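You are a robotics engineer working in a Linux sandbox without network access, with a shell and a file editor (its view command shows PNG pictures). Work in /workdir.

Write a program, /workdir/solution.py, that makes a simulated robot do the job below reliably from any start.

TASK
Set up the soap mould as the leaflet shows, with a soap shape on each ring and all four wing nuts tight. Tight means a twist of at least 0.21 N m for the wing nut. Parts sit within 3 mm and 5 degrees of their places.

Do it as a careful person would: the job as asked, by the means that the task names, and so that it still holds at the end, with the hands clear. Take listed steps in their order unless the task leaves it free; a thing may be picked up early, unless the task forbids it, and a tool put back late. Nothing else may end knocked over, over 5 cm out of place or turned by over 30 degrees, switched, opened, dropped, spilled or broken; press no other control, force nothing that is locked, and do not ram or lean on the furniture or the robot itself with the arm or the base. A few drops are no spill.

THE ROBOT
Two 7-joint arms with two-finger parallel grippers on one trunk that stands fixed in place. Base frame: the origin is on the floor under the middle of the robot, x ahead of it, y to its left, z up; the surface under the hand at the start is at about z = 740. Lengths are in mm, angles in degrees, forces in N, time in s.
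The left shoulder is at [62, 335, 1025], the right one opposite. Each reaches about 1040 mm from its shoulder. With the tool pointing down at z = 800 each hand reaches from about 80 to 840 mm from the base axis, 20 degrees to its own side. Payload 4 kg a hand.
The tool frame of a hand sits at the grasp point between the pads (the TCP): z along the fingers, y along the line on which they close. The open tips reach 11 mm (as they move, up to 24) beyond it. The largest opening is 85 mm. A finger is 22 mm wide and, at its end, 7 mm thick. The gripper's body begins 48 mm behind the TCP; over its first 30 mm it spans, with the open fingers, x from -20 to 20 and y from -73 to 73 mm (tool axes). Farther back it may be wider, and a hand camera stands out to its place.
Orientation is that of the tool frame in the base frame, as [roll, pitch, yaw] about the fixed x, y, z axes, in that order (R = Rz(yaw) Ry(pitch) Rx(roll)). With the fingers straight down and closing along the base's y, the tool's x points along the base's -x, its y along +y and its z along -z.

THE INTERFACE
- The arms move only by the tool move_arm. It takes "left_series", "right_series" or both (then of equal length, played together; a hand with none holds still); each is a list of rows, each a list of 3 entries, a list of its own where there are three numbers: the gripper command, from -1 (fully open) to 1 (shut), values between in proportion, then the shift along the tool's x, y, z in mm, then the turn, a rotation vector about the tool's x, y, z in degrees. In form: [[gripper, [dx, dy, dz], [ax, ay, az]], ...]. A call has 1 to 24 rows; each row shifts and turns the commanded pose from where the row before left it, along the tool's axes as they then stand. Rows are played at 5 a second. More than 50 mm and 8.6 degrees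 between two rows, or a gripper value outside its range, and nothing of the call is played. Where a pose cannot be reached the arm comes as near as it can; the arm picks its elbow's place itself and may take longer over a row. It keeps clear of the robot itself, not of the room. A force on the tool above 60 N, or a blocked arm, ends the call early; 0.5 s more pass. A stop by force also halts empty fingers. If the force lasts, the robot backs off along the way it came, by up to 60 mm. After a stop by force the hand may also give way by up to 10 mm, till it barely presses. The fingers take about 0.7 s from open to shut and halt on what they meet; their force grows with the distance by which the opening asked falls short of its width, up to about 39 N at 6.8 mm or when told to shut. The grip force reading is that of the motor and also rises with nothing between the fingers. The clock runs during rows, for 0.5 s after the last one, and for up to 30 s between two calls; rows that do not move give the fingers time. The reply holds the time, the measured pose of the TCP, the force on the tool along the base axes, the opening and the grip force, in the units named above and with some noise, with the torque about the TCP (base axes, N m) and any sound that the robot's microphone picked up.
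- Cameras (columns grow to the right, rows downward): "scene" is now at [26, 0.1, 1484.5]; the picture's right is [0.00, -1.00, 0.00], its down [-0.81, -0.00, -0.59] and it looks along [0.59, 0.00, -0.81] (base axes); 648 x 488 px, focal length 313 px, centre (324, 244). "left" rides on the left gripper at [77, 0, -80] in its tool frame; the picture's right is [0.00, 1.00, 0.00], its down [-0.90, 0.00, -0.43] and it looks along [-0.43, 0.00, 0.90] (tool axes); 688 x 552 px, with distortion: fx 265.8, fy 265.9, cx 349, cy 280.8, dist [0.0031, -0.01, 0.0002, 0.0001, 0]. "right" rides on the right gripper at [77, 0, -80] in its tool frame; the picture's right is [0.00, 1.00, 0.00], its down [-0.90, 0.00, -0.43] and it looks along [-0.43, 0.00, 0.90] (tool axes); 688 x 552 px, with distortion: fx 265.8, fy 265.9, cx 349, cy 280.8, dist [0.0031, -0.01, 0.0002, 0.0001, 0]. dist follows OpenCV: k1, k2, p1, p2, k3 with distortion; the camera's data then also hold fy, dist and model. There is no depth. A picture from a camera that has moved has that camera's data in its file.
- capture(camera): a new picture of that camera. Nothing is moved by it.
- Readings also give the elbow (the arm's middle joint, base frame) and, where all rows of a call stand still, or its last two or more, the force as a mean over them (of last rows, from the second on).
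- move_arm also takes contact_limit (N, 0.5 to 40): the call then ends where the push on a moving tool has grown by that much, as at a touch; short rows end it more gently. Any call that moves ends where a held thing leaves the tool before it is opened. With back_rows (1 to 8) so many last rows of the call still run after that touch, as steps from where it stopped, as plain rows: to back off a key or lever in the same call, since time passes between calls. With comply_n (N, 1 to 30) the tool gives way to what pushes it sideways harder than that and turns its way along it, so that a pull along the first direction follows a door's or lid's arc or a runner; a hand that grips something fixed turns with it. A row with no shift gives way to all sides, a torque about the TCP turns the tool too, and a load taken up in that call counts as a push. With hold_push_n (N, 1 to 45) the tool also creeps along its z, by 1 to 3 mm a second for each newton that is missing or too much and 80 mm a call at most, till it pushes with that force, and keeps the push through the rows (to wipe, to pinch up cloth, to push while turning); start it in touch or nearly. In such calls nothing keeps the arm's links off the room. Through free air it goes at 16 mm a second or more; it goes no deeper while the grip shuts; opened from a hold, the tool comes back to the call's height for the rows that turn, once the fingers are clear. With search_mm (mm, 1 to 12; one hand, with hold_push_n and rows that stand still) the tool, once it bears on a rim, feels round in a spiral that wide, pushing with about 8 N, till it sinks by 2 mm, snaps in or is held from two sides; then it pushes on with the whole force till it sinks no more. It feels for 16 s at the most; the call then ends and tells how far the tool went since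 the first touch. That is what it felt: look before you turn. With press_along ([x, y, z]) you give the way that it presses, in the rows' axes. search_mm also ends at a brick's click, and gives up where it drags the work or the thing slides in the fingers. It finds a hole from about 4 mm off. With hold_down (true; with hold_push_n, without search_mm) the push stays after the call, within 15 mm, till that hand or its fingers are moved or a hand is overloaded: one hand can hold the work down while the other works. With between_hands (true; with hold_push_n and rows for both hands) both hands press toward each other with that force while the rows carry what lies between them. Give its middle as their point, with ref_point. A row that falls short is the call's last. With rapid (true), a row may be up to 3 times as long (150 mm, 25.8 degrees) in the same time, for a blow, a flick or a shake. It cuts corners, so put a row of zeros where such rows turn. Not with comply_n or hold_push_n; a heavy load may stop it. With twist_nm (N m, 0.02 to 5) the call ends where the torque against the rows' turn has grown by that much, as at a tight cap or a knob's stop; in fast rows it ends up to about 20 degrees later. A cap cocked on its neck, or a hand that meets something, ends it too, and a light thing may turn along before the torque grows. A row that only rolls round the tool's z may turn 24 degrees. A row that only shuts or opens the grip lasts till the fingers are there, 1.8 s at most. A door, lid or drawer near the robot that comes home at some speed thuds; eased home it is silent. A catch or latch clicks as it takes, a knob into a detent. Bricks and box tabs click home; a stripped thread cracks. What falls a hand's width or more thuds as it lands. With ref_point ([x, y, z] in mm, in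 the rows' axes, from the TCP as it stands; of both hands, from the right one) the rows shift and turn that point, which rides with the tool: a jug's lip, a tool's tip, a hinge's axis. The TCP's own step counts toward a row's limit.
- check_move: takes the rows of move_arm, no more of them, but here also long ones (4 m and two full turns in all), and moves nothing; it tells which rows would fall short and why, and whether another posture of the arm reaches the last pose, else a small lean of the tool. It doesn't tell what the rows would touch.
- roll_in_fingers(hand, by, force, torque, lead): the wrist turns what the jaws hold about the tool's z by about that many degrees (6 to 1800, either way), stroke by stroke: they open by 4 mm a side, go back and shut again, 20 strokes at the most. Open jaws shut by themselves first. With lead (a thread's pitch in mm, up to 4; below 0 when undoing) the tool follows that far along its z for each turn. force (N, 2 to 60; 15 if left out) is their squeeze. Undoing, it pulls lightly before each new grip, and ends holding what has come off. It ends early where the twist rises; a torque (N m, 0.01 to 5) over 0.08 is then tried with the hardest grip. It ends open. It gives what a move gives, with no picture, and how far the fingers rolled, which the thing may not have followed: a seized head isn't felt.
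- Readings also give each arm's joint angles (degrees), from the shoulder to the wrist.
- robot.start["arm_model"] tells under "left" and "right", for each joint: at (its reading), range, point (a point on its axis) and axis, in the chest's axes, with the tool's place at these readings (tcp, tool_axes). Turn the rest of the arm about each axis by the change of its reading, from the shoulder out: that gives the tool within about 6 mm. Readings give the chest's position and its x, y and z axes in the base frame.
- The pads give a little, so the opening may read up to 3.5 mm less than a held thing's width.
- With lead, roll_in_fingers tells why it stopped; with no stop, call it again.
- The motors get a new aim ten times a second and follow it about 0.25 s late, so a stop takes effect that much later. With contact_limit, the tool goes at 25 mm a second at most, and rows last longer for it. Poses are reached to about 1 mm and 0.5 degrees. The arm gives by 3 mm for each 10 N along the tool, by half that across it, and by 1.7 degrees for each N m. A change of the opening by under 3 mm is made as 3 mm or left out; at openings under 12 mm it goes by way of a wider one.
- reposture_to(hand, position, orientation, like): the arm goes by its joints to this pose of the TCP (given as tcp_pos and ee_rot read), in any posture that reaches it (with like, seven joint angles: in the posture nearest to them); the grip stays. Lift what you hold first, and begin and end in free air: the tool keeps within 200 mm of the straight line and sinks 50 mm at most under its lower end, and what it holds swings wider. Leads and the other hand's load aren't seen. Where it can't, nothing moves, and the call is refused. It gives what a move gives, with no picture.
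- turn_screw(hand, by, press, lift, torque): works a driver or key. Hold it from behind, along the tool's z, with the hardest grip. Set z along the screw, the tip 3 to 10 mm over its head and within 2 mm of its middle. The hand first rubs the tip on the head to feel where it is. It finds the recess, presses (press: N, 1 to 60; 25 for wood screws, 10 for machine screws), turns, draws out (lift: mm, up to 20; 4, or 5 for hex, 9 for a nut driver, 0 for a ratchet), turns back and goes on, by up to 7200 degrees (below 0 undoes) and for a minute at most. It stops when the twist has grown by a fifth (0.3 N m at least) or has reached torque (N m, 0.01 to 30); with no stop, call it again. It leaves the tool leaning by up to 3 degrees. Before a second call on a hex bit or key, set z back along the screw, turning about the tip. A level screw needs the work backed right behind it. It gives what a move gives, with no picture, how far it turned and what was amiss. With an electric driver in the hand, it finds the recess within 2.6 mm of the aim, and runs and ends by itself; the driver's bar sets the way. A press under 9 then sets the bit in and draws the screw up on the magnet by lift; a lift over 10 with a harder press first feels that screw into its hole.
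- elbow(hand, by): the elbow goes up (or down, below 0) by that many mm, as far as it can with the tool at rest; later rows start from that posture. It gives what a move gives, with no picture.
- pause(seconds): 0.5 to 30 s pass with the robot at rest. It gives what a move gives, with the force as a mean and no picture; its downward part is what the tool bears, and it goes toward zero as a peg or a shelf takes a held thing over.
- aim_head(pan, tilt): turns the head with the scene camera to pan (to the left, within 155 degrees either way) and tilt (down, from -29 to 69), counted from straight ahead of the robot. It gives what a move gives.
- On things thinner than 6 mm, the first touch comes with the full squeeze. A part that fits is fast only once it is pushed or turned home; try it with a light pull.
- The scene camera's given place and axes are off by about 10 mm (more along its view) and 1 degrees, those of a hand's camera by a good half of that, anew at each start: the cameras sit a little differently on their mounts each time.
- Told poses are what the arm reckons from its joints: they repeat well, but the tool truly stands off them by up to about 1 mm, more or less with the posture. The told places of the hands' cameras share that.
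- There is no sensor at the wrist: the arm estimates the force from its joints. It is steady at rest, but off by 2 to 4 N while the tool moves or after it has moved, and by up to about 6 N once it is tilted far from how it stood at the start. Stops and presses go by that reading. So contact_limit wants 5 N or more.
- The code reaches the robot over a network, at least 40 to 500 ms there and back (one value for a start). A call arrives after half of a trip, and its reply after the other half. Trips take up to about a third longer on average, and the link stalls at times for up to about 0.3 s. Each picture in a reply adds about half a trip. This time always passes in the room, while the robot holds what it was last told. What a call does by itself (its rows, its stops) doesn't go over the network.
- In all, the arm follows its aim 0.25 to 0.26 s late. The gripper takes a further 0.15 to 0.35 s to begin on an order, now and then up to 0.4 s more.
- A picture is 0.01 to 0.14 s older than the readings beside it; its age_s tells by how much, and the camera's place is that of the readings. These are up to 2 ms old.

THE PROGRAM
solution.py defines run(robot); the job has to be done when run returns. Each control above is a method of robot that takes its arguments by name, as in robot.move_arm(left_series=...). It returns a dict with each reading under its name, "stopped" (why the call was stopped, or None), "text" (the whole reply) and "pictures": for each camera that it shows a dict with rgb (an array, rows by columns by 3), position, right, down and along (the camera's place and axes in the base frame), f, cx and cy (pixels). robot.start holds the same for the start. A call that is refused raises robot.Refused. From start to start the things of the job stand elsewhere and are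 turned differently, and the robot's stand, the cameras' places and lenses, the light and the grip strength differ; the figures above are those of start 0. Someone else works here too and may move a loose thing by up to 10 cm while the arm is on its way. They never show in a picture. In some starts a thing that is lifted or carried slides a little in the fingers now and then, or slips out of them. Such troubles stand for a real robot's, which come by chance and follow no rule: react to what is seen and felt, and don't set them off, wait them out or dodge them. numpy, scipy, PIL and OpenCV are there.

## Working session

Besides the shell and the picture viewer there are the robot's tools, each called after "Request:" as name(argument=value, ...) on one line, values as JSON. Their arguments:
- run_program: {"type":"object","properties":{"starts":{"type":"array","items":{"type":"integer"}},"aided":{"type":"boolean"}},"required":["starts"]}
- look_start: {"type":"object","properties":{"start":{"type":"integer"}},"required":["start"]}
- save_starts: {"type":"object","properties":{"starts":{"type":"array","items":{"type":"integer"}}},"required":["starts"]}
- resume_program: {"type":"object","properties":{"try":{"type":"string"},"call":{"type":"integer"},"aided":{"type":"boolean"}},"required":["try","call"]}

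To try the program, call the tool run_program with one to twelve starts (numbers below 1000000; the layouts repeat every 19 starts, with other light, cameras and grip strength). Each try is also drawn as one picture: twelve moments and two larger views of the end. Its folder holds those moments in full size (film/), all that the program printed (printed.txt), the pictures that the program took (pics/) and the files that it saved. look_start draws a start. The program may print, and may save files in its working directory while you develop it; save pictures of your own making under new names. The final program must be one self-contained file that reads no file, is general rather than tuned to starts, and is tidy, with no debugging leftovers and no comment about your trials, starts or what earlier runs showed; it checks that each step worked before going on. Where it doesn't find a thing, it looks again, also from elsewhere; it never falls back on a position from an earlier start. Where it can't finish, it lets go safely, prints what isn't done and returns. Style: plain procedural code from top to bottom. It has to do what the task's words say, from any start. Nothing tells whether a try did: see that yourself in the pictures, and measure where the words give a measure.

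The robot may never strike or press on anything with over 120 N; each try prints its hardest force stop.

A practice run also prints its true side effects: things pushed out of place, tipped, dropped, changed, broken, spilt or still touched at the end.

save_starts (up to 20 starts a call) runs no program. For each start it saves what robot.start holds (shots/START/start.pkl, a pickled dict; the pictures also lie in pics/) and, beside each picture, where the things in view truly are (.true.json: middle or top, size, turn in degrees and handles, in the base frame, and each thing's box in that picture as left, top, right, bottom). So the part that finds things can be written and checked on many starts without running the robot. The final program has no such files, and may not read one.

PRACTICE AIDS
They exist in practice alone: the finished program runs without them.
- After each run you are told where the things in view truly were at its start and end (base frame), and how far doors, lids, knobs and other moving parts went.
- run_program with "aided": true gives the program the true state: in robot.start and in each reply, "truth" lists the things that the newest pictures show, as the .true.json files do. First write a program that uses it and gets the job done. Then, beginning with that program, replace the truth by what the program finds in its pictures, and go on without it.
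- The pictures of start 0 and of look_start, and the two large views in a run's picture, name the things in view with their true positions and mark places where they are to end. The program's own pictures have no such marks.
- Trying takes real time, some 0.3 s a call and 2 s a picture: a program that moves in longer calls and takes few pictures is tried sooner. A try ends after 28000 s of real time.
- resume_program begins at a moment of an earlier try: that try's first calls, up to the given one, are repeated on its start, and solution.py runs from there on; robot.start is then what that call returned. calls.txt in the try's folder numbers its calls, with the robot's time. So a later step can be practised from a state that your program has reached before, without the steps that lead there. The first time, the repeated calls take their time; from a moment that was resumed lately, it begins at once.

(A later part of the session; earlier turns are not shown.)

```bash
cd /workdir; cat src/e_grip.py; cat dev/build.sh; cat dev/res1.py
```

```text
# ---------------------------------------------------------------- choosing a grip

# The sides that the camera may be on, how far the fingers may sit toward it, and how high their tips may be.
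GRIPS = {'long wall': ((0, 180), (10,), (4, 12, 22)), 'end wall': ((0, 180), (0,), (10, 14, 22)),
         'long divider': ((0, 180), (0,), (10, 14, 22)), 'cross divider': ((0, 180), (22,), (10, 14, 22)),
         'heart': (range(0, 360, 90), (0,), (4, 9)), 'star': (range(0, 360, 36), (0,), (4, 9)),
         'flower': (range(30, 390, 60), (0,), (4, 9)), 'clamp bar': ((0, 180), (0,), (3,)),
         'wing nut': ((0, 180, 90, 270, 20, 160, 200, 340), (0, 5, -5), (3,))}
LEANS = (0, 12, -12, 24, -20, 34, -30)
SPARE = 9.0         # how much wider than the part the fingers open
HOVER = 90.0
MEETING = (480, 0, TABLE + 240)     # where one hand gives a plate to the other
MEETING_WAY = 120.0                 # how far the hands come and go along their fingers there
MEETING_SPARE = 34.0


def pinch(offset, across, tips, lean):
    """The tool's pose for closing along y on what spans these values, with its tips this high."""
    slant, reach = np.radians(lean), finger_tip(np.ptp(across))
    position = (offset - (reach - 12) * np.sin(slant), (across.max() + across.min()) / 2,
                tips + reach * np.cos(slant) + 11 * abs(np.sin(slant)))
    return tool_frame(position, 0, lean)


def grip_on(kind, turn, offset, tips, lean):
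    """How a standing part is gripped: the tool's pose in its frame, its width between
    the pads, how far that may differ, and how far under its top the tips reach."""
    across = PARTS[kind]['top'] @ frame(yaw=turn)[:2, 1]
    if kind == 'wing nut' and abs(wrap(turn, 180)) < 30:
        across = np.array([-HUB, HUB]) / 2
    return dict(hold=frame(yaw=turn) @ pinch(offset, across, tips, lean), width=np.ptp(across), tolerance=2.5,
                depth=PARTS[kind]['bulk'][:, 5].max() - tips, laid=np.eye(4))


def gaps_to(points, bodies):
    """How far each point keeps from these bodies. Room in height counts double."""
    gaps = np.full(len(points), np.inf)
    for body in bodies:
        local, bulk = apply(inverse(body['pose']), points)[:, None], PARTS[body['kind']]['bulk']
        gaps = np.minimum(gaps, (np.maximum(bulk[:, :3] - local, local - bulk[:, 3:]) * (1, 1, 2)).max(2).min(1))
    return gaps


def clearance(tool, opening, bodies):
    """How far the hand, with its camera and wrist, keeps from these bodies."""
    boxes = np.vstack([hand_boxes(opening), WRIST_BOXES])
    points = apply(tool, np.vstack([
        np.stack(np.meshgrid(*[np.linspace(box[k], box[k + 3], 5) for k in range(3)]), -1).reshape(-1, 3)
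        for box in boxes]))
    return gaps_to(points, [body for body in bodies if apart(body['pose'], tool) < 400]).min()


def beyond_table(points):
    """How far each point is outside the stretch that is known to be table."""
    return (points[..., :2] @ room['table'][:, :2].T + room['table'][:, 2]).max(-1)


def footprint(hand, joints, tool):
    """Points under the forearm and the hand."""
    return np.vstack([np.linspace(elbow(hand, joints), wrist(tool), 6), tool[:3, 3]])[:, :2]


def ease(hand, tool, opening, bodies, other_arm=None):
    """How well this hand can work at this pose; below 0 it cannot."""
    joints, margin = posture(hand, tool)
    margin = min(margin, posture(hand, raised(tool, HOVER + 30))[1]) - 4
    if margin < 0:
        return margin
    other_arm = np.array([REST[OTHER[hand]][:2]]) if other_arm is None else other_arm
    gap = np.linalg.norm(footprint(hand, joints, tool)[:, None] - other_arm, axis=2).min() - 230
    gap = min(gap, clearance(tool, opening, bodies), off_wall(tool),
              elbow(hand, joints)[1] - room['wall'] - ELBOW_ROOM)
    if gap < 0.5:
        return gap - 0.5
    toward_back = 0.15 * max(0, apply(tool, CAMERA)[0] - 800)
    across = 0.06 * max(0, -SIDE[hand] * tool[1, 3] - 60)
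    return max(1, min(margin, 20) + 3 * min(gap, 7) + 10 - toward_back - across)


def grips_for(body, bodies):
    """The grips that reach a standing part where it is, in groups from the plainest on."""
    turns, offsets, heights = GRIPS[body['kind']]
    for offset, lean, tips in product(offsets, LEANS, () if has_fallen(body) else heights):
        group = []
        for hand, turn in product(HANDS, turns):
            grip = grip_on(body['kind'], turn, offset, tips, lean)
            taking = ease(hand, body['pose'] @ grip['hold'], grip['width'] + SPARE, bodies)
            oddness = 1.2 * abs(lean) + 2 * (tips - heights[0] + abs(offset - offsets[0]))
            if taking > 0:
                group.append(dict(grip, hand=hand, taking=taking, merit=4 * (not arms[hand]['parked']) - oddness))
        yield group


def level_grip(body, azimuth, offset, tips, lean):
    """A grip with the fingers closing level on a part that lies anyhow, or None if the pads would miss it.
    laid: its pose over a spot once the hand has turned it as near to standing as it can."""
    stance, outline = frame(middle_of(body), azimuth), frame_points(body['kind'])
    lying = inverse(stance) @ body['pose']
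    points = apply(lying, outline)
    section = points[np.abs(points[:, 0] - offset) < 20]
    if not len(section):
        return None
    tool, width = pinch(offset, section[:, 1], section[:, 2].min() + tips, lean), np.ptp(section[:, 1])
    along, across, deep = apply(inverse(tool), section).T
    touched = across[(np.abs(along) < 10) & (deep < finger_tip(width) - 1.5)]
    if not len(touched) or np.ptp(touched) < 0.85 * width or off_table(stance @ tool, width) < 0:
        return None
    if is_small(body['kind']):
        upright = lean + np.degrees(np.arctan2(lying[0, 2], lying[2, 2])) * (abs(lying[1, 2]) < 0.7)
    else:
        upright = lean - np.degrees(np.arctan2(lying[2, 0], lying[0, 0]))
    upright = wrap(upright - 7, 360 if body['kind'] == 'wing nut' else 180) + 7
    laid = frame(pitch=lean - np.clip(upright, -34, 48)) @ lying
    laid = raised(laid, -apply(laid, outline)[:, 2].min())
    if off_table(raised(laid @ inverse(lying) @ tool, TABLE + 4), width) < 0:
        return None
    return dict(hold=inverse(lying) @ tool, width=width, tolerance=width - 2, laid=laid,
                depth=np.ptp(section[:, 2]) - tips)


def level_grips(body, bodies):
    """The level grips that reach the part, each as deep as it can be, the best first."""
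    small, grips = is_small(body['kind']), []
    axis = body['pose'][:3, 2 if small else 0]
    turns = range(0, 360, 180 if not small else 90 if has_fallen(body) else 15)
    offsets = (0, 4, -4, 8, -8) if small else (0, 25, -25, 45, -45, 70, -70)
    for turn, offset, lean in product(turns, offsets[:1 if len(turns) > 4 else None], LEANS + (-36, 48)):
        for tips in (-6, -2, 0.5, 1.5, 4, 10, 18):
            grip = level_grip(body, np.degrees(np.arctan2(axis[1], axis[0])) + turn, offset, tips, lean)
            if grip and clearance(body['pose'] @ grip['hold'], grip['width'] + SPARE, bodies) > 0.5:
                upright = abs(grip['laid'][2, 2] if small else grip['laid'][0, 0])
                merit = 150 * upright - 0.7 * abs(lean) - 0.1 * abs(offset) - max(tips, 0)
                grips += [dict(grip, hand=hand, taking=taking, merit=merit) for hand in HANDS
                          for taking in [ease(hand, body['pose'] @ grip['hold'], grip['width'] + SPARE, bodies)]
                          if taking > 0]
                break
    return sorted(grips, key=lambda grip: -grip['merit'] - grip['taking'])


def best_grip(groups, goals, bodies):
    """The grip that also suits one of these goals best, or None."""
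    best = None
    for group in groups:
        for grip, goal in product(group, goals):
            setting = ease(grip['hand'], goal @ grip['laid'] @ grip['hold'], grip['width'] + 6, bodies)
            score = grip['merit'] + grip['taking'] + setting + min(grip['taking'], setting)
            if setting > 0 and (not best or score > best['score']):
                best = dict(grip, score=score, goal=goal @ grip['laid'])
        if best and best['score'] > 125:
            break
    return best


def choose_grip(body, goals):
    return best_grip(grips_for(body, others(body)), goals, others(body))


def free_spots(body):
    """Distinct poses on the table with room for this part, the roomiest and nearest first."""
    half = np.abs(PARTS[body['kind']]['top']).max(0)
    rim = np.linspace(rectangle(*half), np.roll(rectangle(*half), -1, 0), 2 + int(half[0] / 12)).reshape(-1, 2)
    places = np.array(list(product(range(280, 780, 15), range(-400, 560, 15), [TABLE])))
    choices = []
    for yaw in range(0, 180, 15):
        points = places[:, None] + apply(frame(yaw=yaw), np.c_[rim, np.zeros(len(rim))])
        gaps = np.where(beyond_table(points).max(1) < 0.25 * half[0], 50.0, 0.0)
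        for other in others(body):
            local, bulk = apply(inverse(other['pose']), points)[..., :2], PARTS[other['kind']]['bulk']
            gaps = np.minimum(gaps, np.maximum(bulk[:, :2].min(0) - local, local - bulk[:, 3:5].max(0)).max(2).min(1))
        merits = gaps - 0.06 * np.hypot(places[:, 0] - 480, places[:, 1])
        choices += [(merit, *place, yaw + turn) for merit, place in zip(merits[gaps > 14], places[gaps > 14])
                    for turn in (0, 180)]
    choices, spots = np.array(sorted(choices, reverse=True)).reshape(-1, 5)[:, 1:], []
    while len(choices) and len(spots) < 60:
        spots.append(frame(choices[0, :3], choices[0, 3]))
        offsets = np.abs(choices - choices[0])
        choices = choices[(offsets[:, :2].max(1) > 70) | (np.abs(wrap(offsets[:, 3])) > 40)]
    return spots


def first_relay(body, grips, spots, goals):
    """The first of these grips that can set the part on a spot from which it gets to its goal, or None.
    Spots that prove to be dead ends are struck from the list."""
    for grip in grips:
        for spot in spots[:]:
            if ease(grip['hand'], spot @ grip['laid'] @ grip['hold'], grip['width'] + SPARE, others(body)) > 30:
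                onward = best_grip(grips_for(dict(body, pose=spot), others(body)), goals, others(body))
                if onward and onward['score'] > 60:
                    return dict(grip, score=grip['merit'] + grip['taking'], goal=spot @ grip['laid'])
                spots[:] = [other for other in spots if other is not spot]


def meeting_for(body, grip):
    """How the other hand can take by its faces a plate that is held by its edges, and where in the air; or None."""
    giver, taker, options = grip['hand'], OTHER[grip['hand']], []
    for turn, offset in product((0, 180), (0, 20, -20)):
        second = grip_on(body['kind'], turn, GRIPS[body['kind']][1][0] + offset, 10, 0)
        gap = clearance(second['hold'], second['width'] + MEETING_SPARE, [thing('hand', grip['hold'])])
        for yaw, roll in product((0, 15, -15, 30, -30, 180, 165, 195, 150, 210), (45, -45)) if gap > 12 else ():
            meeting = frame(MEETING, yaw, roll=roll)
            tools = [(hand, backed(meeting @ hold, way)) for way in (0, MEETING_WAY)
                     for hand, hold in ((giver, grip['hold']), (taker, second['hold']))]
            if all(SIDE[hand] * wrist(tool)[1] > 100 and abs(wrist_turn(hand, tool)) < 135 for hand, tool in tools):
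                margin = min(posture(hand, tool)[1] for hand, tool in tools)
                merit = min(margin, 35) + min(gap, 25) - 0.6 * abs(offset) - 0.2 * abs(wrap(yaw, 180))
                if margin > 10:
                    options.append(dict(second, hand=taker, meeting=meeting, taking=50, merit=merit))
    return max(options, key=lambda option: option['merit'], default=None)


def choose_relay(body, goals):
    """A grip that takes the part to a free spot, standing if that can be; or None. A plate that
    lies on its side is handed over on the way."""
    spots, grips = free_spots(body), sum(grips_for(body, others(body)), [])
    plain = first_relay(body, sorted(grips, key=lambda grip: -grip['merit'] - grip['taking'])[:20], spots, goals)
    if plain:
        return plain
    grips = level_grips(body, others(body))
    for grip in grips[:30] if not is_small(body['kind']) and 55 < tilt_of(body['pose']) < 125 else ():
        second = meeting_for(body, grip)
        second = second and first_relay(body, [second], spots, goals)
        if second:
            return dict(grip, score=grip['taking'], second=second)
    return first_relay(body, grips[:30], spots, goals)


def choose_drag(body):
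    """For a part that leaves the fingers no room: the hand, its pose with the shut tips on the
    part, and the shift that brings the part most into the open."""
    around, yaw, middle = without_rack(others(body)), yaw_of(body['pose']), middle_of(body)
    points, options = apply(body['pose'], frame_points(body['kind'])), []
    tips = (middle[2] + points[:, 2].max()) / 2
    turns, lengths = (range(0, 360, 30), (8, 16, 24)) if is_small(body['kind']) else ((0, 180), (30, 60))
    for turn, length in product(turns, lengths):
        shift = apply(frame(yaw=yaw + turn), (length, 0, 0))
        way = np.array([gaps_to(points + share * shift, around) for share in np.linspace(0, 1, 5)])
        if way.min() > min(way[0].min(), 0) - 3 and beyond_table(middle + shift) < max(beyond_table(middle), 0):
            for hand, side in product(HANDS, range(0, 360, 90)):
                tool = tool_frame((*middle[:2], tips + finger_tip(0)), yaw + side)
                easy = min(ease(hand, pose, 0, around) for pose in (tool, shifted(tool, shift)))
                if easy > 0:
                    options.append((np.sqrt(np.clip(way[-1], 0, 30)).mean() + easy / 500, hand, tool, shift))
    if not options:
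        raise Trouble('the %s is out of reach' % body['kind'])
    return max(options, key=lambda option: option[0])[1:]
#!/bin/bash
# build.sh [final | dev [extra python lines]]
cd /workdir
cat src/[a-z]_*.py > dev/main.py
if [ "$1" = final ]; then grep -v "# dev$" dev/main.py > solution.py; else cat dev/main.py dev/harness.py > solution.py; echo "$2" >> solution.py; fi
python3 -c "import ast;ast.parse(open('solution.py').read())"
VERBOSE=True
def _run(robot):
    RUN,N,HAND,JOBS=RES
    r=load_snap(robot,RUN,N); base=all_of('base')[0]
    for h in HANDS: arms[h]['parked']=False
    body=r['body']
    if HAND:
        body['held']=inverse(r['view']['tool'])@raised(body['pose'],40); body['taken_from']=body['pose']
        arms[HAND].update(load=body,grip=1.0)
        recover(robot,body['kind'],body)
    for kind,place,entry in JOBS:
        set_part(robot,kind,base,place,entry)
    [park(robot,h) for h in HANDS]
```

```bash
cd /workdir; cat dev/harness.py; cat dev/replay.py; dev/build.sh dev "VERBOSE=True
_recover0=recover
_count=[0]
def recover(robot,kind,body):
    _recover0(robot,kind,body)
    _count[0]+=1
    if _count[0]>=2: raise Trouble('diagnosis run ends here')
_set_soaps0=set_soaps
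def set_soaps(robot,plan):
    raise Trouble('diagnosis run ends before the soaps')
"; tail -15 solution.py
```

```text
# ======== dev harness
import pickle as _pickle, time as _time, os as _os, traceback as _tb
class _Rec:
    def __init__(self, robot, replay=None, n=0):
        self.r=robot; self.Refused=robot.Refused; self.log=[]; self.old=[]
        self.start=robot.start
        if replay:
            L=[]
            with open(replay,'rb') as f:
                try:
                    while True: L.append(_pickle.load(f))
                except EOFError: pass
            self.start=L[0]; self.old=L[1:n+1]
        self.f=open('log.pkl','wb'); _pickle.dump(self.start,self.f); self.n=0
    def __getattr__(self,name):
        def call(**kw):
            self.n+=1
            if self.old:
                m,k,rep=self.old.pop(0)
                assert m==name,(self.n,m,name)
                if not self.old: print('==== live after call',self.n)
            else:
                try: rep=getattr(self.r,name)(**kw)
                except self.Refused as e: rep=('refused',str(e))
            _pickle.dump((name,kw,{k:v for k,v in rep.items() if k!='pictures' or name=='capture'} if isinstance(rep,dict) else rep),self.f); self.f.flush()
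            if isinstance(rep,dict) and rep.get('truth'):
                for t in rep['truth']: pass
                TRUTH[:]=list(rep['truth'])+[t for t in TRUTH if not any(t['name']==u['name'] and np.linalg.norm(np.subtract(t['centre'],u['centre']))<15 for u in rep['truth'])]
            if isinstance(rep,tuple): print('  #',self.n,name,'REFUSED',rep[1]); raise self.Refused(rep[1])
            if (rep.get('stopped') and 'as much as was asked' not in rep['stopped']) or VERBOSE:
                h=kw.get('hand') or ('left' if 'left_series' in kw else 'right')
                if name!='capture' and not self.old: print('  #',self.n,name,h,{k:v for k,v in kw.items() if 'series' not in k and k not in('hand','like','press_along')},'t',rep['t'],rep[h+'_tcp_pos'],rep[h+'_ee_rot'],'w',rep[h+'_grip_width'],'F',rep[h+'_wrist_force'],'M',rep[h+'_wrist_torque'],(rep['stopped'] or '')[:110],[l[:150] for l in rep['text'].split('\n') if not l.startswith(('t:','left_','right_','chest','head','stopped','left joints','right joints'))])
            return rep
        return call
VERBOSE=False; REPLAY=None; NCALL=0
_run=run
def run(robot):
    np.set_printoptions(suppress=True,linewidth=200)
    import io,contextlib,sys
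    f=open('debug.txt','w',buffering=1); rec=_Rec(robot,REPLAY,NCALL)
    try:
        with contextlib.redirect_stdout(f):
            try: _run(rec)
            except Exception: _tb.print_exc(file=f)
    finally:
        f.close(); L=open('debug.txt').read().split('\n')
        print('\n'.join(l[:150] for l in L if l[:6] in ('Trying','Not do','Done: ','Traceb','Giving') or 'Error' in l or 'Trouble' in l or 'SHORT' in l or 'FAILED' in l or 'RELAY' in l)[-900:])
TRUTH=[]
def report(what,support,body):
    k={'base':'mould base','heart':'soap heart','star':'soap star','flower':'soap flower'}.get(body['kind'],body['kind'])
    h={'base':41.5,'wing nut':9}.get(body['kind'],PARTS[body['kind']]['height']/2)
    p=apply(body['pose'],(0,0,h)); y=yaw_of(body['pose']); txt=''
    c=[t for t in TRUTH if t['name']==k and (k!='wing nut' or np.linalg.norm(np.array(t['centre'])-p)<20)]
    if c:
        t=min(c,key=lambda t:np.linalg.norm(np.array(t['centre'])-p))
        txt='err %s %.1f tilt %.1f/%d'%((p-t['centre']).round(1),wrap(y-t['yaw'],PARTS[body['kind']]['period']),np.degrees(np.arccos(min(1,body['pose'][2,2]))),t['tilt'])
    print('      %s %s %.2f'%(what,body['kind'],support),txt or 'at %s %.1f'%(p.round(1),y))
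_look=look
def look(robot,hand):
    import sys,copy
    v=_look(robot,hand); f=sys._getframe(1)
    body=f.f_locals.get('body') or f.f_locals.get('held') or f.f_locals.get('nut')
    rec=dict(n=robot.n,caller=f.f_code.co_name,above=f.f_back.f_code.co_name,view={k:v[k] for k in v if k not in('rgb','light','clear')},things=things,arms=arms,room=room,truth=TRUTH,body=body if isinstance(body,dict) else None)
    with open(SNAP,'ab') as o: _pickle.dump(rec,o)
    return v
SNAP='snap.pkl'
def load_state(robot,run,n):
    a,t=_pickle.load(open('/workdir/runs/%s/state%d.pkl'%(run,n),'rb'))
    arms.update(a); things[:]=t; note(robot.start)
def load_snap(robot,run,n):
    with open('/workdir/runs/%s/snap.pkl'%run,'rb') as f:
        while True:
            r=_pickle.load(f)
            if r['n']==n: break
    arms.update(r['arms']); things[:]=r['things']; room.update(r['room']); TRUTH[:]=r['truth']; note(robot.pause(seconds=0.5))
    if isinstance(room.get('table',()),tuple):
        f=open('/workdir/runs/%s/snap.pkl'%run,'rb')
        while True:
            q=_pickle.load(f)
            if len(q['things'])>14: break
        room['table']=ConvexHull(np.vstack([outline_at(t['kind'],t['pose']) for t in q['things']])).equations
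    for hand in HANDS: arms[hand].setdefault('load',None)
    return r
import sys,pickle,os; sys.path.insert(0,'/workdir/dev')
import numpy as np, cv2
np.set_printoptions(suppress=True,linewidth=200,precision=2)
def read(run):
    L=[]
    with open(f'/workdir/runs/{run}/log.pkl','rb') as f:
        try:
            while True: L.append(pickle.load(f))
        except EOFError: pass
    return L
class End(BaseException): pass
class Fake:
    class Refused(Exception): pass
    def __init__(s,run,stop=10**9): s.L=read(run); s.start=s.L[0]; s.n=0; s.stop=stop
    def __getattr__(s,name):
        def call(**kw):
            s.n+=1
            if s.n>=len(s.L) or s.n>s.stop: raise End()
            m,k,rep=s.L[s.n]
            assert m==name,(s.n,m,name)
            if isinstance(rep,tuple): raise s.Refused(rep[1])
            if rep.get('truth'): S.TRUTH[:]=list(rep['truth'])+[t for t in S.TRUTH if not any(t['name']==u['name'] and np.linalg.norm(np.subtract(t['centre'],u['centre']))<15 for u in rep['truth'])]
            return rep
        return call
import importlib.util
def module(path='/workdir/solution.py'):
    global S
    sp=importlib.util.spec_from_file_location('S',path); S=importlib.util.module_from_spec(sp); sp.loader.exec_module(S); return S
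def overlay(S,view,bodies,blockers=(),sc=2,crop=None,hand=False):
    im=cv2.resize(view['rgb'][...,::-1].astype(np.uint8),None,fx=sc,fy=sc,interpolation=cv2.INTER_CUBIC)
    for b in bodies:
        if S.PARTS[b['kind']]['edges'] is None: continue
        t=S.trace(view,[b],[o for o in list(bodies)+list(blockers) if o is not b],2)
        if t:
            off,st=S.nearest_edges(t,2)[:2]
            for p,o,s_ in zip(t['pixels'],off,st):
                cv2.circle(im,tuple((((p+0.5)*sc-0.5)*16).astype(int).tolist()),12,(0,255,0) if abs(o)<0.8 and s_>0.3 else (0,0,255),-1,cv2.LINE_AA,4)
    if hand:
        m=cv2.resize(view['clear'],None,fx=sc,fy=sc,interpolation=cv2.INTER_NEAREST)
        cv2.drawContours(im,cv2.findContours(m,cv2.RETR_LIST,cv2.CHAIN_APPROX_SIMPLE)[0],-1,(255,255,0),1)
    if crop: im=im[crop[1]*sc:crop[3]*sc,crop[0]*sc:crop[2]*sc]
    return im
class Snaps:
    """Looks of a run: s[i] is a record; s.view(S,i) sets S's state to that moment and gives the view."""
    def __init__(s,run):
        s.R=[]
        with open(f'/workdir/runs/{run}/snap.pkl','rb') as f:
            try:
                while True: s.R.append(pickle.load(f))
            except EOFError: pass
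        s.L=read(run)
    def index(s,n): return [r['n'] for r in s.R].index(n)
    def set(s,S,i):
        import copy
        r=copy.deepcopy(s.R[i]); S.arms.update(r['arms']); S.things[:]=r['things']; S.room.update(r['room']); S.TRUTH[:]=r['truth']; return r
    def view(s,S,i):
        r=s.R[i]; v=dict(r['view']); keep=dict(S.arms); S.arms.update(r['arms'])
        v['rgb']=s.L[r['n']][2]['pictures'][v['hand']]['rgb'].astype(np.float32)
        v['light']=cv2.GaussianBlur((v['rgb']/255)**2.2,(0,0),0.7); v['clear']=S.clear_of_hand(v); S.arms.update(keep); return v
NAME={'base':'mould base','heart':'soap heart','star':'soap star','flower':'soap flower'}
def true_of(S,body):
    h={'base':41.5,'wing nut':9}.get(body['kind'],S.PARTS[body['kind']]['height']/2); p=S.apply(body['pose'],(0,0,h))
    c=[t for t in S.TRUTH if t['name']==NAME.get(body['kind'],body['kind'])]
    if not c: return None
    t=min(c,key=lambda t:np.linalg.norm(np.array(t['centre'])-p))
    return dict(t,err=p-t['centre'],yaw_err=S.wrap(S.yaw_of(body['pose'])-t['yaw'],S.PARTS[body['kind']]['period']))
            if len(q['things'])>14: break
        room['table']=ConvexHull(np.vstack([outline_at(t['kind'],t['pose']) for t in q['things']])).equations
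    for hand in HANDS: arms[hand].setdefault('load',None)
    return r
VERBOSE=True
_recover0=recover
_count=[0]
def recover(robot,kind,body):
    _recover0(robot,kind,body)
    _count[0]+=1
    if _count[0]>=2: raise Trouble('diagnosis run ends here')
_set_soaps0=set_soaps
def set_soaps(robot,plan):
    raise Trouble('diagnosis run ends before the soaps')
```

```bash
cd /workdir; cat src/c_see.py
```

```text
# ---------------------------------------------------------------- seeing

# Hue, its tolerance, the saturation that counts in full and the least brightness, against the table's.
COLOURS = {'pine': (-60, 16, 0.22, -0.25), 'brown': (-33, 15, 0.2, -0.75), 'blue': (135, 30, 0.18, -0.6),
           'red': (4, 16, 0.45, -0.7), 'yellow': (-80, 14, 0.5, -0.35), 'purple': (50, 20, 0.3, -0.7),
           'brass': (-74, 20, 0.3, -1.6)}


def camera_pose(picture):
    pose = frame(picture['position'])
    pose[:3, :3] = Rotation.from_matrix(np.array([picture[k] for k in ('right', 'down', 'along')]).T).as_matrix()
    return pose


def look(robot, hand):
    arm = arms[hand]
    note(robot.pause(seconds=0.5))
    picture = robot.capture(camera=hand)['pictures'][hand]
    rgb = picture['rgb'].astype(np.float32)
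    view = dict(hand=hand, tool=arm['tool'], pose=arm['tool'] @ arm['mount'], width=arm['width'],
                focal=np.array([picture['f'], picture['fy']]), centre=np.array([picture['cx'], picture['cy']]),
                dist=picture['dist'], rgb=rgb, light=cv2.GaussianBlur((rgb / 255) ** 2.2, (0, 0), 0.7))
    view['clear'] = clear_of_hand(view)
    return view


def look_from_head(robot):
    picture = robot.capture(camera='scene')['pictures']['scene']
    return dict(pose=camera_pose(picture), focal=np.full(2, picture['f']), dist=np.zeros(5),
                centre=np.array([picture['cx'], picture['cy']]), rgb=picture['rgb'].astype(np.float32))


def project(view, points):
    local = apply(inverse(view['pose']), points)
    depth = np.maximum(local[..., 2], 1.0)
    x, y = local[..., 0] / depth, local[..., 1] / depth
    r2 = np.minimum(x * x + y * y, 3.5)
    k1, k2, p1, p2, k3 = view['dist']
    scale = 1 + r2 * (k1 + r2 * (k2 + r2 * k3))
    return np.stack([x * scale + 2 * p1 * x * y + p2 * (r2 + 2 * x * x),
                     y * scale + p1 * (r2 + 2 * y * y) + 2 * p2 * x * y], -1) * view['focal'] + view['centre']


def sample(image, pixels, how=cv2.INTER_LINEAR):
    pixels = np.clip(pixels, -1e4, 1e4).astype(np.float32)
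    return cv2.remap(image, pixels[..., 0], pixels[..., 1], how)


def blank(mask, view, pose, boxes, margin):
    """Strikes boxes from a mask of the picture."""
    for box in boxes:
        points = apply(pose, corners(box))
        if apply(inverse(view['pose']), points)[:, 2].min() > 5:
            ends = np.linspace(points[:, None], points[None], 4).reshape(-1, 3)
            hull = cv2.convexHull(np.clip(project(view, ends), -3000, 3000).round().astype(np.int32))
            cv2.fillConvexPoly(mask, hull, 0)
            cv2.polylines(mask, [hull], True, 0, 2 * margin + 1)


def clear_of_hand(view):
    mask = np.zeros(view['rgb'].shape[:2], np.uint8)
    mask[4:-4, 4:-4] = 1
    blank(mask, view, view['tool'], hand_boxes(view['width']), 2 if arms[view['hand']]['calibrated'] else 20)
    other = arms[OTHER[view['hand']]]
    blank(mask, view, other['tool'], np.vstack([hand_boxes(other['width']), WRIST_BOXES]), 2)
    return mask


def tones(view):
    """Redness, blueness and brightness of each pixel, as logarithms against the table's."""
    if 'tones' not in view:
        log = np.log(cv2.GaussianBlur(view['rgb'], (0, 0), 0.8) + 6)
        values = np.dstack([log[..., 0] - log[..., 1], log[..., 2] - log[..., 1], log.max(2)])
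        lit = values[(view['clear'] > 0) & (values[..., 2] > 4.4) & (values[..., 2] < 5.54)][::7]
        arm = arms[view['hand']]
        if 'table' not in arm:
            cool = lit[:, 1] - lit[:, 0]
            arm['table'] = np.median(lit[cool > np.percentile(cool, 85) - 0.08], 0)
        like = lit[np.linalg.norm(lit[:, :2] - arm['table'][:2], axis=1) < 0.05]
        view['tones'] = values - (np.median(like, 0) if len(like) > 1500 else arm['table'])
    return view['tones']


def likeness(view, colour, shade=0.0):
    """How much each pixel looks like this colour, from 0 to 1. shade: how much darker it may be."""
    red, blue, bright = np.moveaxis(tones(view), 2, 0)
    saturation = np.hypot(red, blue)
    if colour == 'white':
        return np.clip(1.6 - saturation / 0.15, 0, 1) * np.clip((bright + 0.3) / 0.7, 0, 1)
    if colour == 'busy':
        return np.maximum(np.clip(saturation / 0.12 - 0.7, 0, 1), np.clip(bright / 0.12 - 1, 0, 1))
    hue, tolerance, full, darkest = COLOURS[colour]
    off = wrap(np.degrees(np.arctan2(blue, red)) - hue) / tolerance
    return (np.exp(-0.5 * off ** 4) * np.clip(2 * saturation / full - 1, 0, 1)
            * np.clip((bright + shade - darkest) / 0.25 + 0.3, 0, 1)).astype(np.float32)


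def hidden(points, eye, bodies):
    covered = np.zeros(len(points), bool)
    for body in bodies:
        local, solids = inverse(body['pose']), PARTS[body['kind']]['solids']
        origin = apply(local, eye)
        rays = (apply(local, points) - origin + 1e-9)[:, None]
        low, high = (solids[:, :3] + 0.15 - origin) / rays, (solids[:, 3:] - 0.15 - origin) / rays
        enter, leave = np.minimum(low, high).max(2), np.maximum(low, high).min(2)
        covered |= ((enter < leave) & (enter < 1) & (leave > 0)).any(1)
    return covered


def edge_points(view, body):
    """Points a few pixels apart along a body's edges, with their directions and weights."""
    model, eye = PARTS[body['kind']], view['pose'][:3, 3]
    edges = [model['edges']]
    for x, y, radius, low, high in model['posts']:
        sight = (x, y) - apply(inverse(body['pose']), eye)[:2]
        across = np.array([-sight[1], sight[0]]) * radius / max(np.linalg.norm(sight), 1)
        edges += [[*side, low, *side, high, 0.7] for side in ((x, y) + across, (x, y) - across)]
    edges = np.vstack(edges)
    starts, spans = apply(body['pose'], edges[:, :3]), (edges[:, 3:6] - edges[:, :3]) @ body['pose'][:3, :3].T
    sights = starts + spans / 2 - eye
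    pixels = np.linalg.norm(np.cross(spans, sights), axis=1) * view['focal'][0] / (sights ** 2).sum(1)
    counts = np.clip(pixels / 3, 1, 120).astype(int)
    index = np.repeat(np.arange(len(edges)), counts)
    shares = np.concatenate([(np.arange(n) + 0.5) / n for n in counts])
    weights = edges[:, 6] * np.minimum(pixels / 3, 1)
    directions = spans / np.linalg.norm(spans, axis=1)[:, None]
    return starts[index] + spans[index] * shares[:, None], directions[index], weights[index]


def trace(view, bodies, blockers, reach):
    """How strongly the picture changes across the bodies' visible edges, up to reach pixels to each side."""
    points, directions, weights = map(np.concatenate, zip(*[edge_points(view, body) for body in bodies]))
    pixels = project(view, points)
    seen = sample(view['clear'], pixels[None], cv2.INTER_NEAREST)[0] > 0
    near = [body for body in blockers if apart(body['pose'], bodies[0]['pose']) < 330]
    seen[seen] = ~hidden(points[seen], view['pose'][:3, 3], bodies + near)
    if seen.sum() < 8:
        return None
    points, directions, weights, pixels = points[seen], directions[seen], weights[seen], pixels[seen]
    along = project(view, points + 0.2 * directions) - pixels
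    along /= np.linalg.norm(along, axis=1)[:, None] + 1e-9
    normal = np.c_[-along[:, 1], along[:, 0]]
    gain = np.stack([((project(view, points + 0.1 * axis) - pixels) * normal).sum(1) * 10 for axis in np.eye(3)], 1)
    offsets = np.arange(-np.ceil(reach) - 1.5, np.ceil(reach) + 1.6, 0.5)
    lines = pixels[:, None] + normal[:, None] * offsets[:, None]
    profile = sum(sample(view['light'], lines + side * along[:, None], cv2.INTER_CUBIC) for side in (-1, 0, 1)) / 3
    rise = profile[:, 3:] - profile[:, :-3]
    change = np.linalg.norm(rise, axis=2)
    level = np.maximum(profile[:, 3:] + profile[:, :-3], 0).mean(2) / 2 + 0.01
    strength = np.clip(change / level ** 0.6 / 0.16 - 0.15, 0, 1)
    strength *= sample(view['clear'], (lines[:, 3:] + lines[:, :-3]) / 2, cv2.INTER_NEAREST)
    lever, across = points - bodies[0]['pose'][:3, 3], bodies[0]['pose'][:3, 1]
    return dict(offsets=(offsets[3:] + offsets[:-3]) / 2, change=change, strength=strength, weights=weights,
                pixels=pixels,  # dev
                jacobian=np.c_[gain, np.cross(lever, gain)], sense=np.sign(rise.sum(2)),
                widening=gain @ across * np.sign(lever @ across))


def nearest_edges(traced, reach):
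    """For each point the offset of the likeliest edge in the picture, its strength and its brighter side."""
    change, offsets = traced['change'], traced['offsets']
    peaks = (change[:, 1:-1] > change[:, :-2]) & (change[:, 1:-1] >= change[:, 2:])
    score = peaks * traced['strength'][:, 1:-1] * np.exp(-0.5 * (offsets[1:-1] / (0.6 * reach)) ** 2)
    rows, best = np.arange(len(change)), score.argmax(1) + 1
    before, peak, after = (change[rows, best + k] for k in (-1, 0, 1))
    fine = np.clip(0.25 * (before - after) / np.minimum(before - 2 * peak + after, -1e-9), -0.5, 0.5)
    return offsets[best] + fine, traced['strength'][rows, best] * (score.max(1) > 0), traced['sense'][rows, best]


def move_bodies(bodies, twist):
    change = twisted(bodies[0]['pose'], twist) @ inverse(bodies[0]['pose'])
    for body in bodies:
        body['pose'] = change @ body['pose']


def sweep(views, bodies, blockers, shift, turn, plane=np.eye(4)):
    """Moves the bodies in the x-y plane of this frame, by up to a shift and a turn about the
    first one's origin, to where most of their edges show."""
    model = PARTS[bodies[0]['kind']]
    top = apply(bodies[0]['pose'], (0, 0, model['height']))
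    scale = views[0]['focal'][0] / max(min(np.linalg.norm(view['pose'][:3, 3] - top) for view in views) / 1.2, 70)
    size = size_of(bodies[0]['kind'])
    swing = np.radians(turn) * size
    step = max(1.2 / scale, shift / 10, swing / 8)
    shifts, swings = (np.arange(-round(limit / step), round(limit / step) + 1) * step for limit in (shift, swing))
    grid = np.stack(np.meshgrid(shifts, shifts, swings), -1).reshape(-1, 3)
    twists = np.c_[grid[:, :2] @ plane[:3, :2].T, np.outer(grid[:, 2] / size, plane[:3, 2])]
    score = np.zeros(len(grid))
    for view in views:
        traced = trace(view, bodies, blockers, min(60, (1.4 * shift + swing) * scale))
        if traced:
            change, offsets = traced['change'], traced['offsets']
            crests = traced['strength'] * (change >= cv2.dilate(change, np.ones((1, 3), np.uint8)))
            spread = 2 * int(step * scale) + 1
            crests = cv2.blur(cv2.dilate(crests, np.ones((1, spread), np.uint8)), (spread, 1))
            rows = np.arange(0, len(crests), 1 + len(crests) // 400)
            columns = ((twists @ traced['jacobian'][rows].T - offsets[0]) * 2).round().astype(int)
            hits = crests[rows, np.clip(columns, 0, len(offsets) - 1)]
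            score += hits @ traced['weights'][rows] * len(crests) / len(rows)
    far = (grid ** 2).sum(1) / (2 * shift ** 2 + swing ** 2)
    move_bodies(bodies, twists[np.argmax(score * (1 - 0.1 * far))])


def fit(views, bodies, blockers, slack, reaches=(5, 3, 2, 1.5), axes=np.eye(4)):
    """Moves the bodies as one onto their edges in the pictures. slack: how far they may be off along and
    about each of the axes. Returns the share of their visible edges that the pictures bear out."""
    start, support, both = bodies[0]['pose'], 0.0, np.kron(np.eye(2), axes[:3, :3])
    stiffness = both @ np.diag(1 / (np.r_[slack[:3], np.radians(slack[3:])] + 1e-4) ** 2) @ both.T
    for reach in reaches:
        traces = [t for t in (trace(view, bodies, blockers, reach) for view in views) if t]
        if not traces:
            return 0.0
        offsets, strengths, senses = zip(*[nearest_edges(t, reach) for t in traces])
        offsets, strengths = np.concatenate(offsets), np.concatenate(strengths)
        jacobian, weights = (np.concatenate([t[key] for t in traces]) for key in ('jacobian', 'weights'))
        # Two more unknowns for each picture: how far bright areas spread, and how wide the light makes a body look.
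        jacobian = np.c_[jacobian, block_diag(*senses).T, block_diag(*[t['widening'] for t in traces]).T]
        prior = block_diag(stiffness, np.eye(2 * len(traces)) / 0.2 ** 2)
        so_far = np.r_[twist_between(start, bodies[0]['pose']), np.zeros(2 * len(traces))]
        twist = 0 * so_far
        for width in (0.6 * reach, 0.4 * reach, 0.25 * reach, 0.25 * reach):
            trust = 4 * weights * strengths / (1 + ((offsets - jacobian @ twist) / width) ** 2) ** 2
            twist = np.linalg.solve(jacobian.T @ (jacobian * trust[:, None]) + prior,
                                    jacobian.T @ (trust * offsets) - prior @ so_far)
        move_bodies(bodies, twist[:6])
        agrees = (np.abs(offsets - jacobian @ twist) < 0.8) * np.minimum(2 * strengths, 1)
        support = agrees @ weights / (weights.sum() + 3)
    return support


ON_TABLE = (10, 10, 0, 0, 0, 10)
ON_MOULD = (5, 5, 0.3, 0.02, 0.02, 3)


def plan_view(views, colour, known, centre, span, height, step):
    """The pictures' likeness to a colour on a level plane, with known things struck out."""
    xs, ys = (centre[k] + np.arange(-span[k], span[k] + step / 2, step) for k in (0, 1))
    grid = np.dstack([*np.meshgrid(xs, ys), np.full((len(ys), len(xs)), height)])
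    total, weights = 0, 1e-9
    for view in views:
        mask = view['clear'].copy()
        for body in without_rack(known):
            blank(mask, view, body['pose'], PARTS[body['kind']]['bulk'], 2)
        pixels, sights = project(view, grid), view['pose'][:3, 3] - grid
        ranges = np.linalg.norm(sights, axis=2)
        weight = sample(mask, pixels, cv2.INTER_NEAREST) * (sights[..., 2] / ranges) ** 6 * (300 / ranges) ** 2
        total, weights = total + weight * sample(likeness(view, colour), pixels), weights + weight
    return (total / weights).astype(np.float32), xs, ys


def stencil(kind, yaw, step):
    """A filter for the part's top against a band around it."""
    outline, band = outline_at(kind, frame(yaw=yaw)) / step, int(8 / step)
    half = np.abs(outline).max(0).astype(int) + band + 2
    inside = np.zeros(2 * half[::-1] + 1, np.uint8)
    cv2.fillPoly(inside, [((outline + half) * 16).round().astype(np.int32)], 1, shift=4)
    around = cv2.dilate(inside, cv2.getStructuringElement(cv2.MORPH_ELLIPSE, (2 * band + 1,) * 2)) - inside
    return (inside / inside.sum() - around / around.sum()).astype(np.float32)


def sightings(kind, views, known, centre, span, count):
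    """The likeliest places of a part by its colour and outline, best first, with their scores."""
    model, size = PARTS[kind], size_of(kind)
    step = 1.5 if size < 30 or max(span) < 200 else 2.5
    scene, xs, ys = plan_view(views, model['colour'], known, centre, np.add(span, size), TABLE + model['height'], step)
    yaws = np.arange(0, model['period'], 12) if size < 30 else np.arange(0, 180, 2.5)
    best, best_yaw = np.full(scene.shape, -1.0, np.float32), np.zeros(scene.shape)
    for yaw in yaws:
        score = cv2.filter2D(scene, -1, stencil(kind, yaw, step), borderType=cv2.BORDER_CONSTANT)
        best_yaw[score > best] = yaw
        best = np.maximum(best, score)
    best *= np.outer(np.abs(ys - centre[1]) <= span[1], np.abs(xs - centre[0]) <= span[0])
    found = []
    for _ in range(count):
        row, column = np.unravel_index(best.argmax(), best.shape)
        pose = frame((xs[column], ys[row], TABLE), best_yaw[row, column])
        found.append((float(best[row, column]), pose))
        taken = rectangle(*(np.abs(model['top']).max(0) + 12))
        outline = (apply(pose, np.c_[taken, np.zeros(4)])[:, :2] - (xs[0], ys[0])) / step
        cv2.fillPoly(best, [outline.round().astype(np.int32)], 0)
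    return found


def groove_contrast(views, body):
    """How much more a wall's top is broken on its grooved side than on the other."""
    half_width = PARTS[body['kind']]['top'][:, 1].max()
    middles = (0,) if body['kind'] == 'end wall' else (-97, -31, 31, 97)
    total = 0.0
    for view, middle in product(views, middles):
        strips = np.dstack([*np.meshgrid(middle + np.arange(-16.0, 17), np.array([1, -1]) * (half_width - 2.5)),
                            np.full((2, 33), 40)])
        pixels = project(view, apply(body['pose'], strips))
        if sample(view['clear'], pixels, cv2.INTER_NEAREST).all():
            colours = np.log(sample(view['rgb'], pixels) + 6)
            plain = np.linspace(colours[:, :5].mean(1), colours[:, -5:].mean(1), 33, axis=1)
            breaks = cv2.blur(np.linalg.norm(colours - plain, axis=2), (3, 1))[:, 10:-10].max(1)
            total += (breaks[0] - breaks[1]) * np.linalg.norm(pixels[0, 0] - pixels[0, -1]) / 33
    return total


def best_fit(kind, poses, views, known, reaches):
    bodies = [thing(kind, pose) for pose in poses]
    return max(((fit(views, [body], known, ON_TABLE, reaches), body) for body in bodies), key=lambda result: result[0])


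def measure(kind, pose, views, known, shift=10, rises=(0,)):
    """The part that fits best near this pose, whichever way round and at one of these rises; and how well."""
    model, small, starts = PARTS[kind], is_small(kind), []
    views = sorted(views, key=lambda view: apart(view['pose'], pose))[:3]
    for rise, turn in product(rises, range(0, model['period'], 36) if small else (0,)):
        body = thing(kind, frame(raised(pose, rise)[:3, 3], yaw_of(pose) + turn))
        sweep(views, [body], known, shift, 20 if small else 3)
        starts.append(body['pose'])
    support, body = best_fit(kind, starts, views, known, (5, 3, 2, 1.5))
    if not small and kind != 'base':
        given = (inverse(body['pose']) @ pose)[0, 3]
        slid = [body['pose'] @ frame((given + along, 0, 0)) for along in range(-45, 46, 3)]
        body = best_fit(kind, slid, views, known, (3, 1.5))[1]
        if kind.endswith('wall') and groove_contrast(views, body) < 0:
            body['pose'] = body['pose'] @ frame(yaw=180)
        support = fit(views, [body], known, ON_TABLE, (3, 2, 1.5))
    turn = wrap(yaw_of(body['pose']) - yaw_of(pose), model['period'])
    body['pose'] = frame(body['pose'][:3, 3], yaw_of(pose) + turn)
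    return support, body


# ---------------------------------------------------------------- seeing a part that has fallen

ANYHOW = (8, 8, 8, 12, 12, 12)
CHANCE = np.random.default_rng(0)


def evidence(view, colour, known):
    """How much each pixel speaks for or against an unknown thing of this colour."""
    like, unexplained = likeness(view, colour, 0.5), np.ones_like(view['clear'])
    for body in known:
        for box in PARTS[body['kind']]['solids']:
            rest = np.ones_like(unexplained)
            blank(rest, view, body['pose'], [box], 1)
            covered = view['clear'] > rest
            if covered.any() and like[covered].mean() > 0.4:
                unexplained &= rest
    return ((like * (0.4 + 0.6 * unexplained) - 0.3) * view['clear']).astype(np.float32)


def shown(views, points):
    """The evidence at these points, taken over all pictures; none under the table."""
    seen = np.mean([sample(view['evidence'], project(view, points)) for view in views], 0)
    return np.where(points[..., 2] > TABLE - 4, seen, -0.5)


def probes(kind):
    """Points inside a part and points just outside it, counted from its middle."""
    rim = CHANCE.choice(frame_points(kind), 96) - (0, 0, PARTS[kind]['height'] / 2)
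    shrunk = CHANCE.uniform(0.4, 0.95, (64, 1)) ** (1 if is_small(kind) else 0.1, 1, 1)
    return rim[:64] * shrunk, rim[64:] + 3 * np.sign(rim[64:])


def blobs(kind, views, centre, span):
    """Poses of a part's middle in which it fills what shows its colour; distinct ones, the best first."""
    inside, outside = probes(kind)

    def score(spots, turns):
        within, around = (spots[:, None] + points @ turns.transpose(0, 2, 1) for points in (inside, outside))
        return shown(views, within).mean(1) - 0.5 * np.maximum(shown(views, around), -0.3).mean(1)

    spots = CHANCE.uniform((*np.subtract(centre, span), TABLE), (*np.add(centre, span), TABLE + 100), (600, 600, 3))
    odds = np.maximum(shown(views, spots), 0.001).astype(float).ravel() ** 2
    spots = CHANCE.choice(spots.reshape(-1, 3), 24000, p=odds / odds.sum())
    angles = CHANCE.uniform(-1, 1, (24000, 3)) * (180, 90 if is_small(kind) else 30, 180)
    turns = Rotation.from_euler('xyz', angles, degrees=True).as_matrix()
    scores = score(spots, turns)
    best = np.argsort(-scores)[:600]
    spots, turns, scores = spots[best], turns[best], scores[best]
    strides = (0.6, 0.6, 0.6, 0, 0, 0) if is_small(kind) else (4, 0.6, 0.6, 0, 0.01, 0.01)
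    for step in np.geomspace(8, 0.5, 120):
        change = CHANCE.normal(0, step, (600, 6)) * strides
        new_spots = spots + np.einsum('nij,nj->ni', turns, change[:, :3])
        new_turns = turns @ Rotation.from_rotvec(change[:, 3:]).as_matrix()
        new_scores = score(new_spots, new_turns)
        better = new_scores > scores
        spots[better], turns[better], scores[better] = new_spots[better], new_turns[better], new_scores[better]
    kept = []
    for index in np.argsort(-scores):
        near = np.linalg.norm(spots[kept] - spots[index], axis=1) < 25
        parallel = np.abs(np.einsum('nij,ij->nj', turns[kept], turns[index])).min(1) > 0.985
        if scores[index] > scores.max() / 2 and not (near & parallel).any():
            kept.append(index)
    return [rigid(spots[index], turns[index]) for index in kept]


def sunk_into(body, known):
    """The share of the part that would lie within the table or known things."""
    points = apply(body['pose'], frame_points(body['kind']))
    within = points[:, 2] < TABLE - 3
    for other in without_rack(known):
        local, solids = apply(inverse(other['pose']), points)[:, None], PARTS[other['kind']]['solids']
        within |= ((local > solids[:, :3] - 1) & (local < solids[:, 3:] + (1, 1, -3))).all(2).any(1)
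    return within.mean()


def righted(body):
    """The same part, counted as standing if it does, and else as the least way round from how it was last seen."""
    kind, poses = body['kind'], [body['pose']]
    if kind in SAME_UPSIDE_DOWN:
        poses.append(body['pose'] @ frame((0, 0, PARTS[kind]['height']), pitch=180))
    pose = min(poses, key=tilt_of)
    if tilt_of(pose) < 6:
        return thing(kind, frame(pose[:3, 3], yaw_of(pose)))
    if tilt_of(pose) > 45:
        pose = max(poses, key=lambda pose: pose[:3, 0] @ last_seen.get(kind, pose)[:3, 0])
    return thing(kind, pose)


def find_fallen(kind, views, known, centre, span):
    """The part that fits best in this stretch of the table, however it lies, with how well it fits; none or one."""
    known = without_rack(known)
    views = [dict(view, evidence=evidence(view, PARTS[kind]['colour'], known)) for view in views]
    middle, inside = frame((0, 0, PARTS[kind]['height'] / 2)), probes(kind)[0]

    def ranked(poses, reaches):
        results = []
        for pose in poses:
            body = thing(kind, pose @ inverse(middle))
            support = fit(views, [body], known, ANYHOW, reaches)
            coloured = np.clip(shown(views, apply(body['pose'] @ middle, inside)[None]).mean() / 0.5 + 0.6, 0, 1)
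            results.append((support * coloured * (1 - sunk_into(body, known)), body))
        return sorted(results, key=lambda result: -result[0])

    count, slides = (400, (0,)) if is_small(kind) else (80, (-16, 0, 16))
    results = ranked(blobs(kind, views, centre, span)[:count], (6, 4, 3, 1.5))
    DEBUG[:] = results  # dev
    for _ in range(2):
        results = ranked([body['pose'] @ middle @ rigid((slide, 0, 0), np.diag(signs)) for _, body in results[:2]
                          for signs in ((1, 1, 1), (-1, -1, 1), (1, -1, -1), (-1, 1, -1)) for slide in slides],
                         (6, 4, 2, 1.5))
    return [(support, righted(body)) for support, body in results[:1]]
DEBUG = []  # dev
```

Request:
run_program(starts=[228])

```text
start 228: the program ran to its end; ended at 602 s after 324 calls; force stops 0; side effects: none; picture: runs/034_start228/film.png
truly, at the start (base frame, mm): mould base middle [543.0, -50.0, 781.0], turned -90.0 degrees; long divider middle [444.0, -313.0, 768.0], turned -85.0 degrees; long wall middle [390.0, 49.0, 760.0], turned -85.0 degrees; end wall middle [478.0, -310.0, 768.0], turned -85.0 degrees; cross divider middle [380.0, -318.0, 768.0], turned -85.0 degrees; clamp bar middle [507.0, 260.0, 746.0], turned -90.0 degrees; long wall middle [452.0, 263.0, 760.0], turned 87.0 degrees; end wall middle [516.0, -307.0, 768.0], turned -85.0 degrees; cross divider middle [412.0, -316.0, 768.0], turned -85.0 degrees; clamp bar middle [609.0, 235.0, 746.0], turned 90.0 degrees; soap heart middle [486.0, -482.0, 752.0], turned -69.0 degrees; soap star middle [799.0, -412.0, 752.0], turned 163.0 degrees; soap flower middle [792.0, -272.0, 752.0], turned 72.0 degrees; soap flower middle [586.0, -252.0, 752.0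], turned 10.0 degrees; soap star middle [644.0, -432.0, 752.0], turned -32.0 degrees; soap heart middle [698.0, -145.0, 752.0], turned 91.0 degrees
truly, at the end (base frame, mm): mould base middle [543.0, -50.0, 781.0], turned -90.0 degrees; long divider middle [544.0, -50.0, 778.0], turned -90.0 degrees; long wall middle [453.0, -50.0, 778.0], turned -90.0 degrees; end wall middle [544.0, 47.0, 778.0], turned 180.0 degrees; cross divider middle [544.0, -81.0, 778.0], turned 0.0 degrees; clamp bar middle [507.0, 260.0, 746.0], turned -90.0 degrees; long wall middle [633.0, -50.0, 778.0], turned 90.0 degrees; end wall middle [543.0, -147.0, 778.0], turned 0.0 degrees; cross divider middle [544.0, -19.0, 778.0], turned 0.0 degrees; clamp bar middle [609.0, 235.0, 746.0], turned 90.0 degrees; soap heart middle [486.0, -482.0, 752.0], turned -69.0 degrees; soap star middle [799.0, -412.0, 752.0], turned 163.0 degrees; soap flower middle [792.0, -272.0, 752.0], turned 72.0 degrees; soap flower middle [586.0, -252.0, 752.0], turned 10.0 degrees; soap star middle [644.0, -432.0, 752.0], turned -32.0 degrees; soap heart middle [698.0, -145.0, 752.0], turned 91.0 degrees
Giving up: diagnosis run ends before the soaps.
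Not done: 2 x clamp bar to set, 2 x heart to set, 2 x flower to set, 2 x star to set, 4 x wing nut to set, 4 x wing nut to tighten.
```

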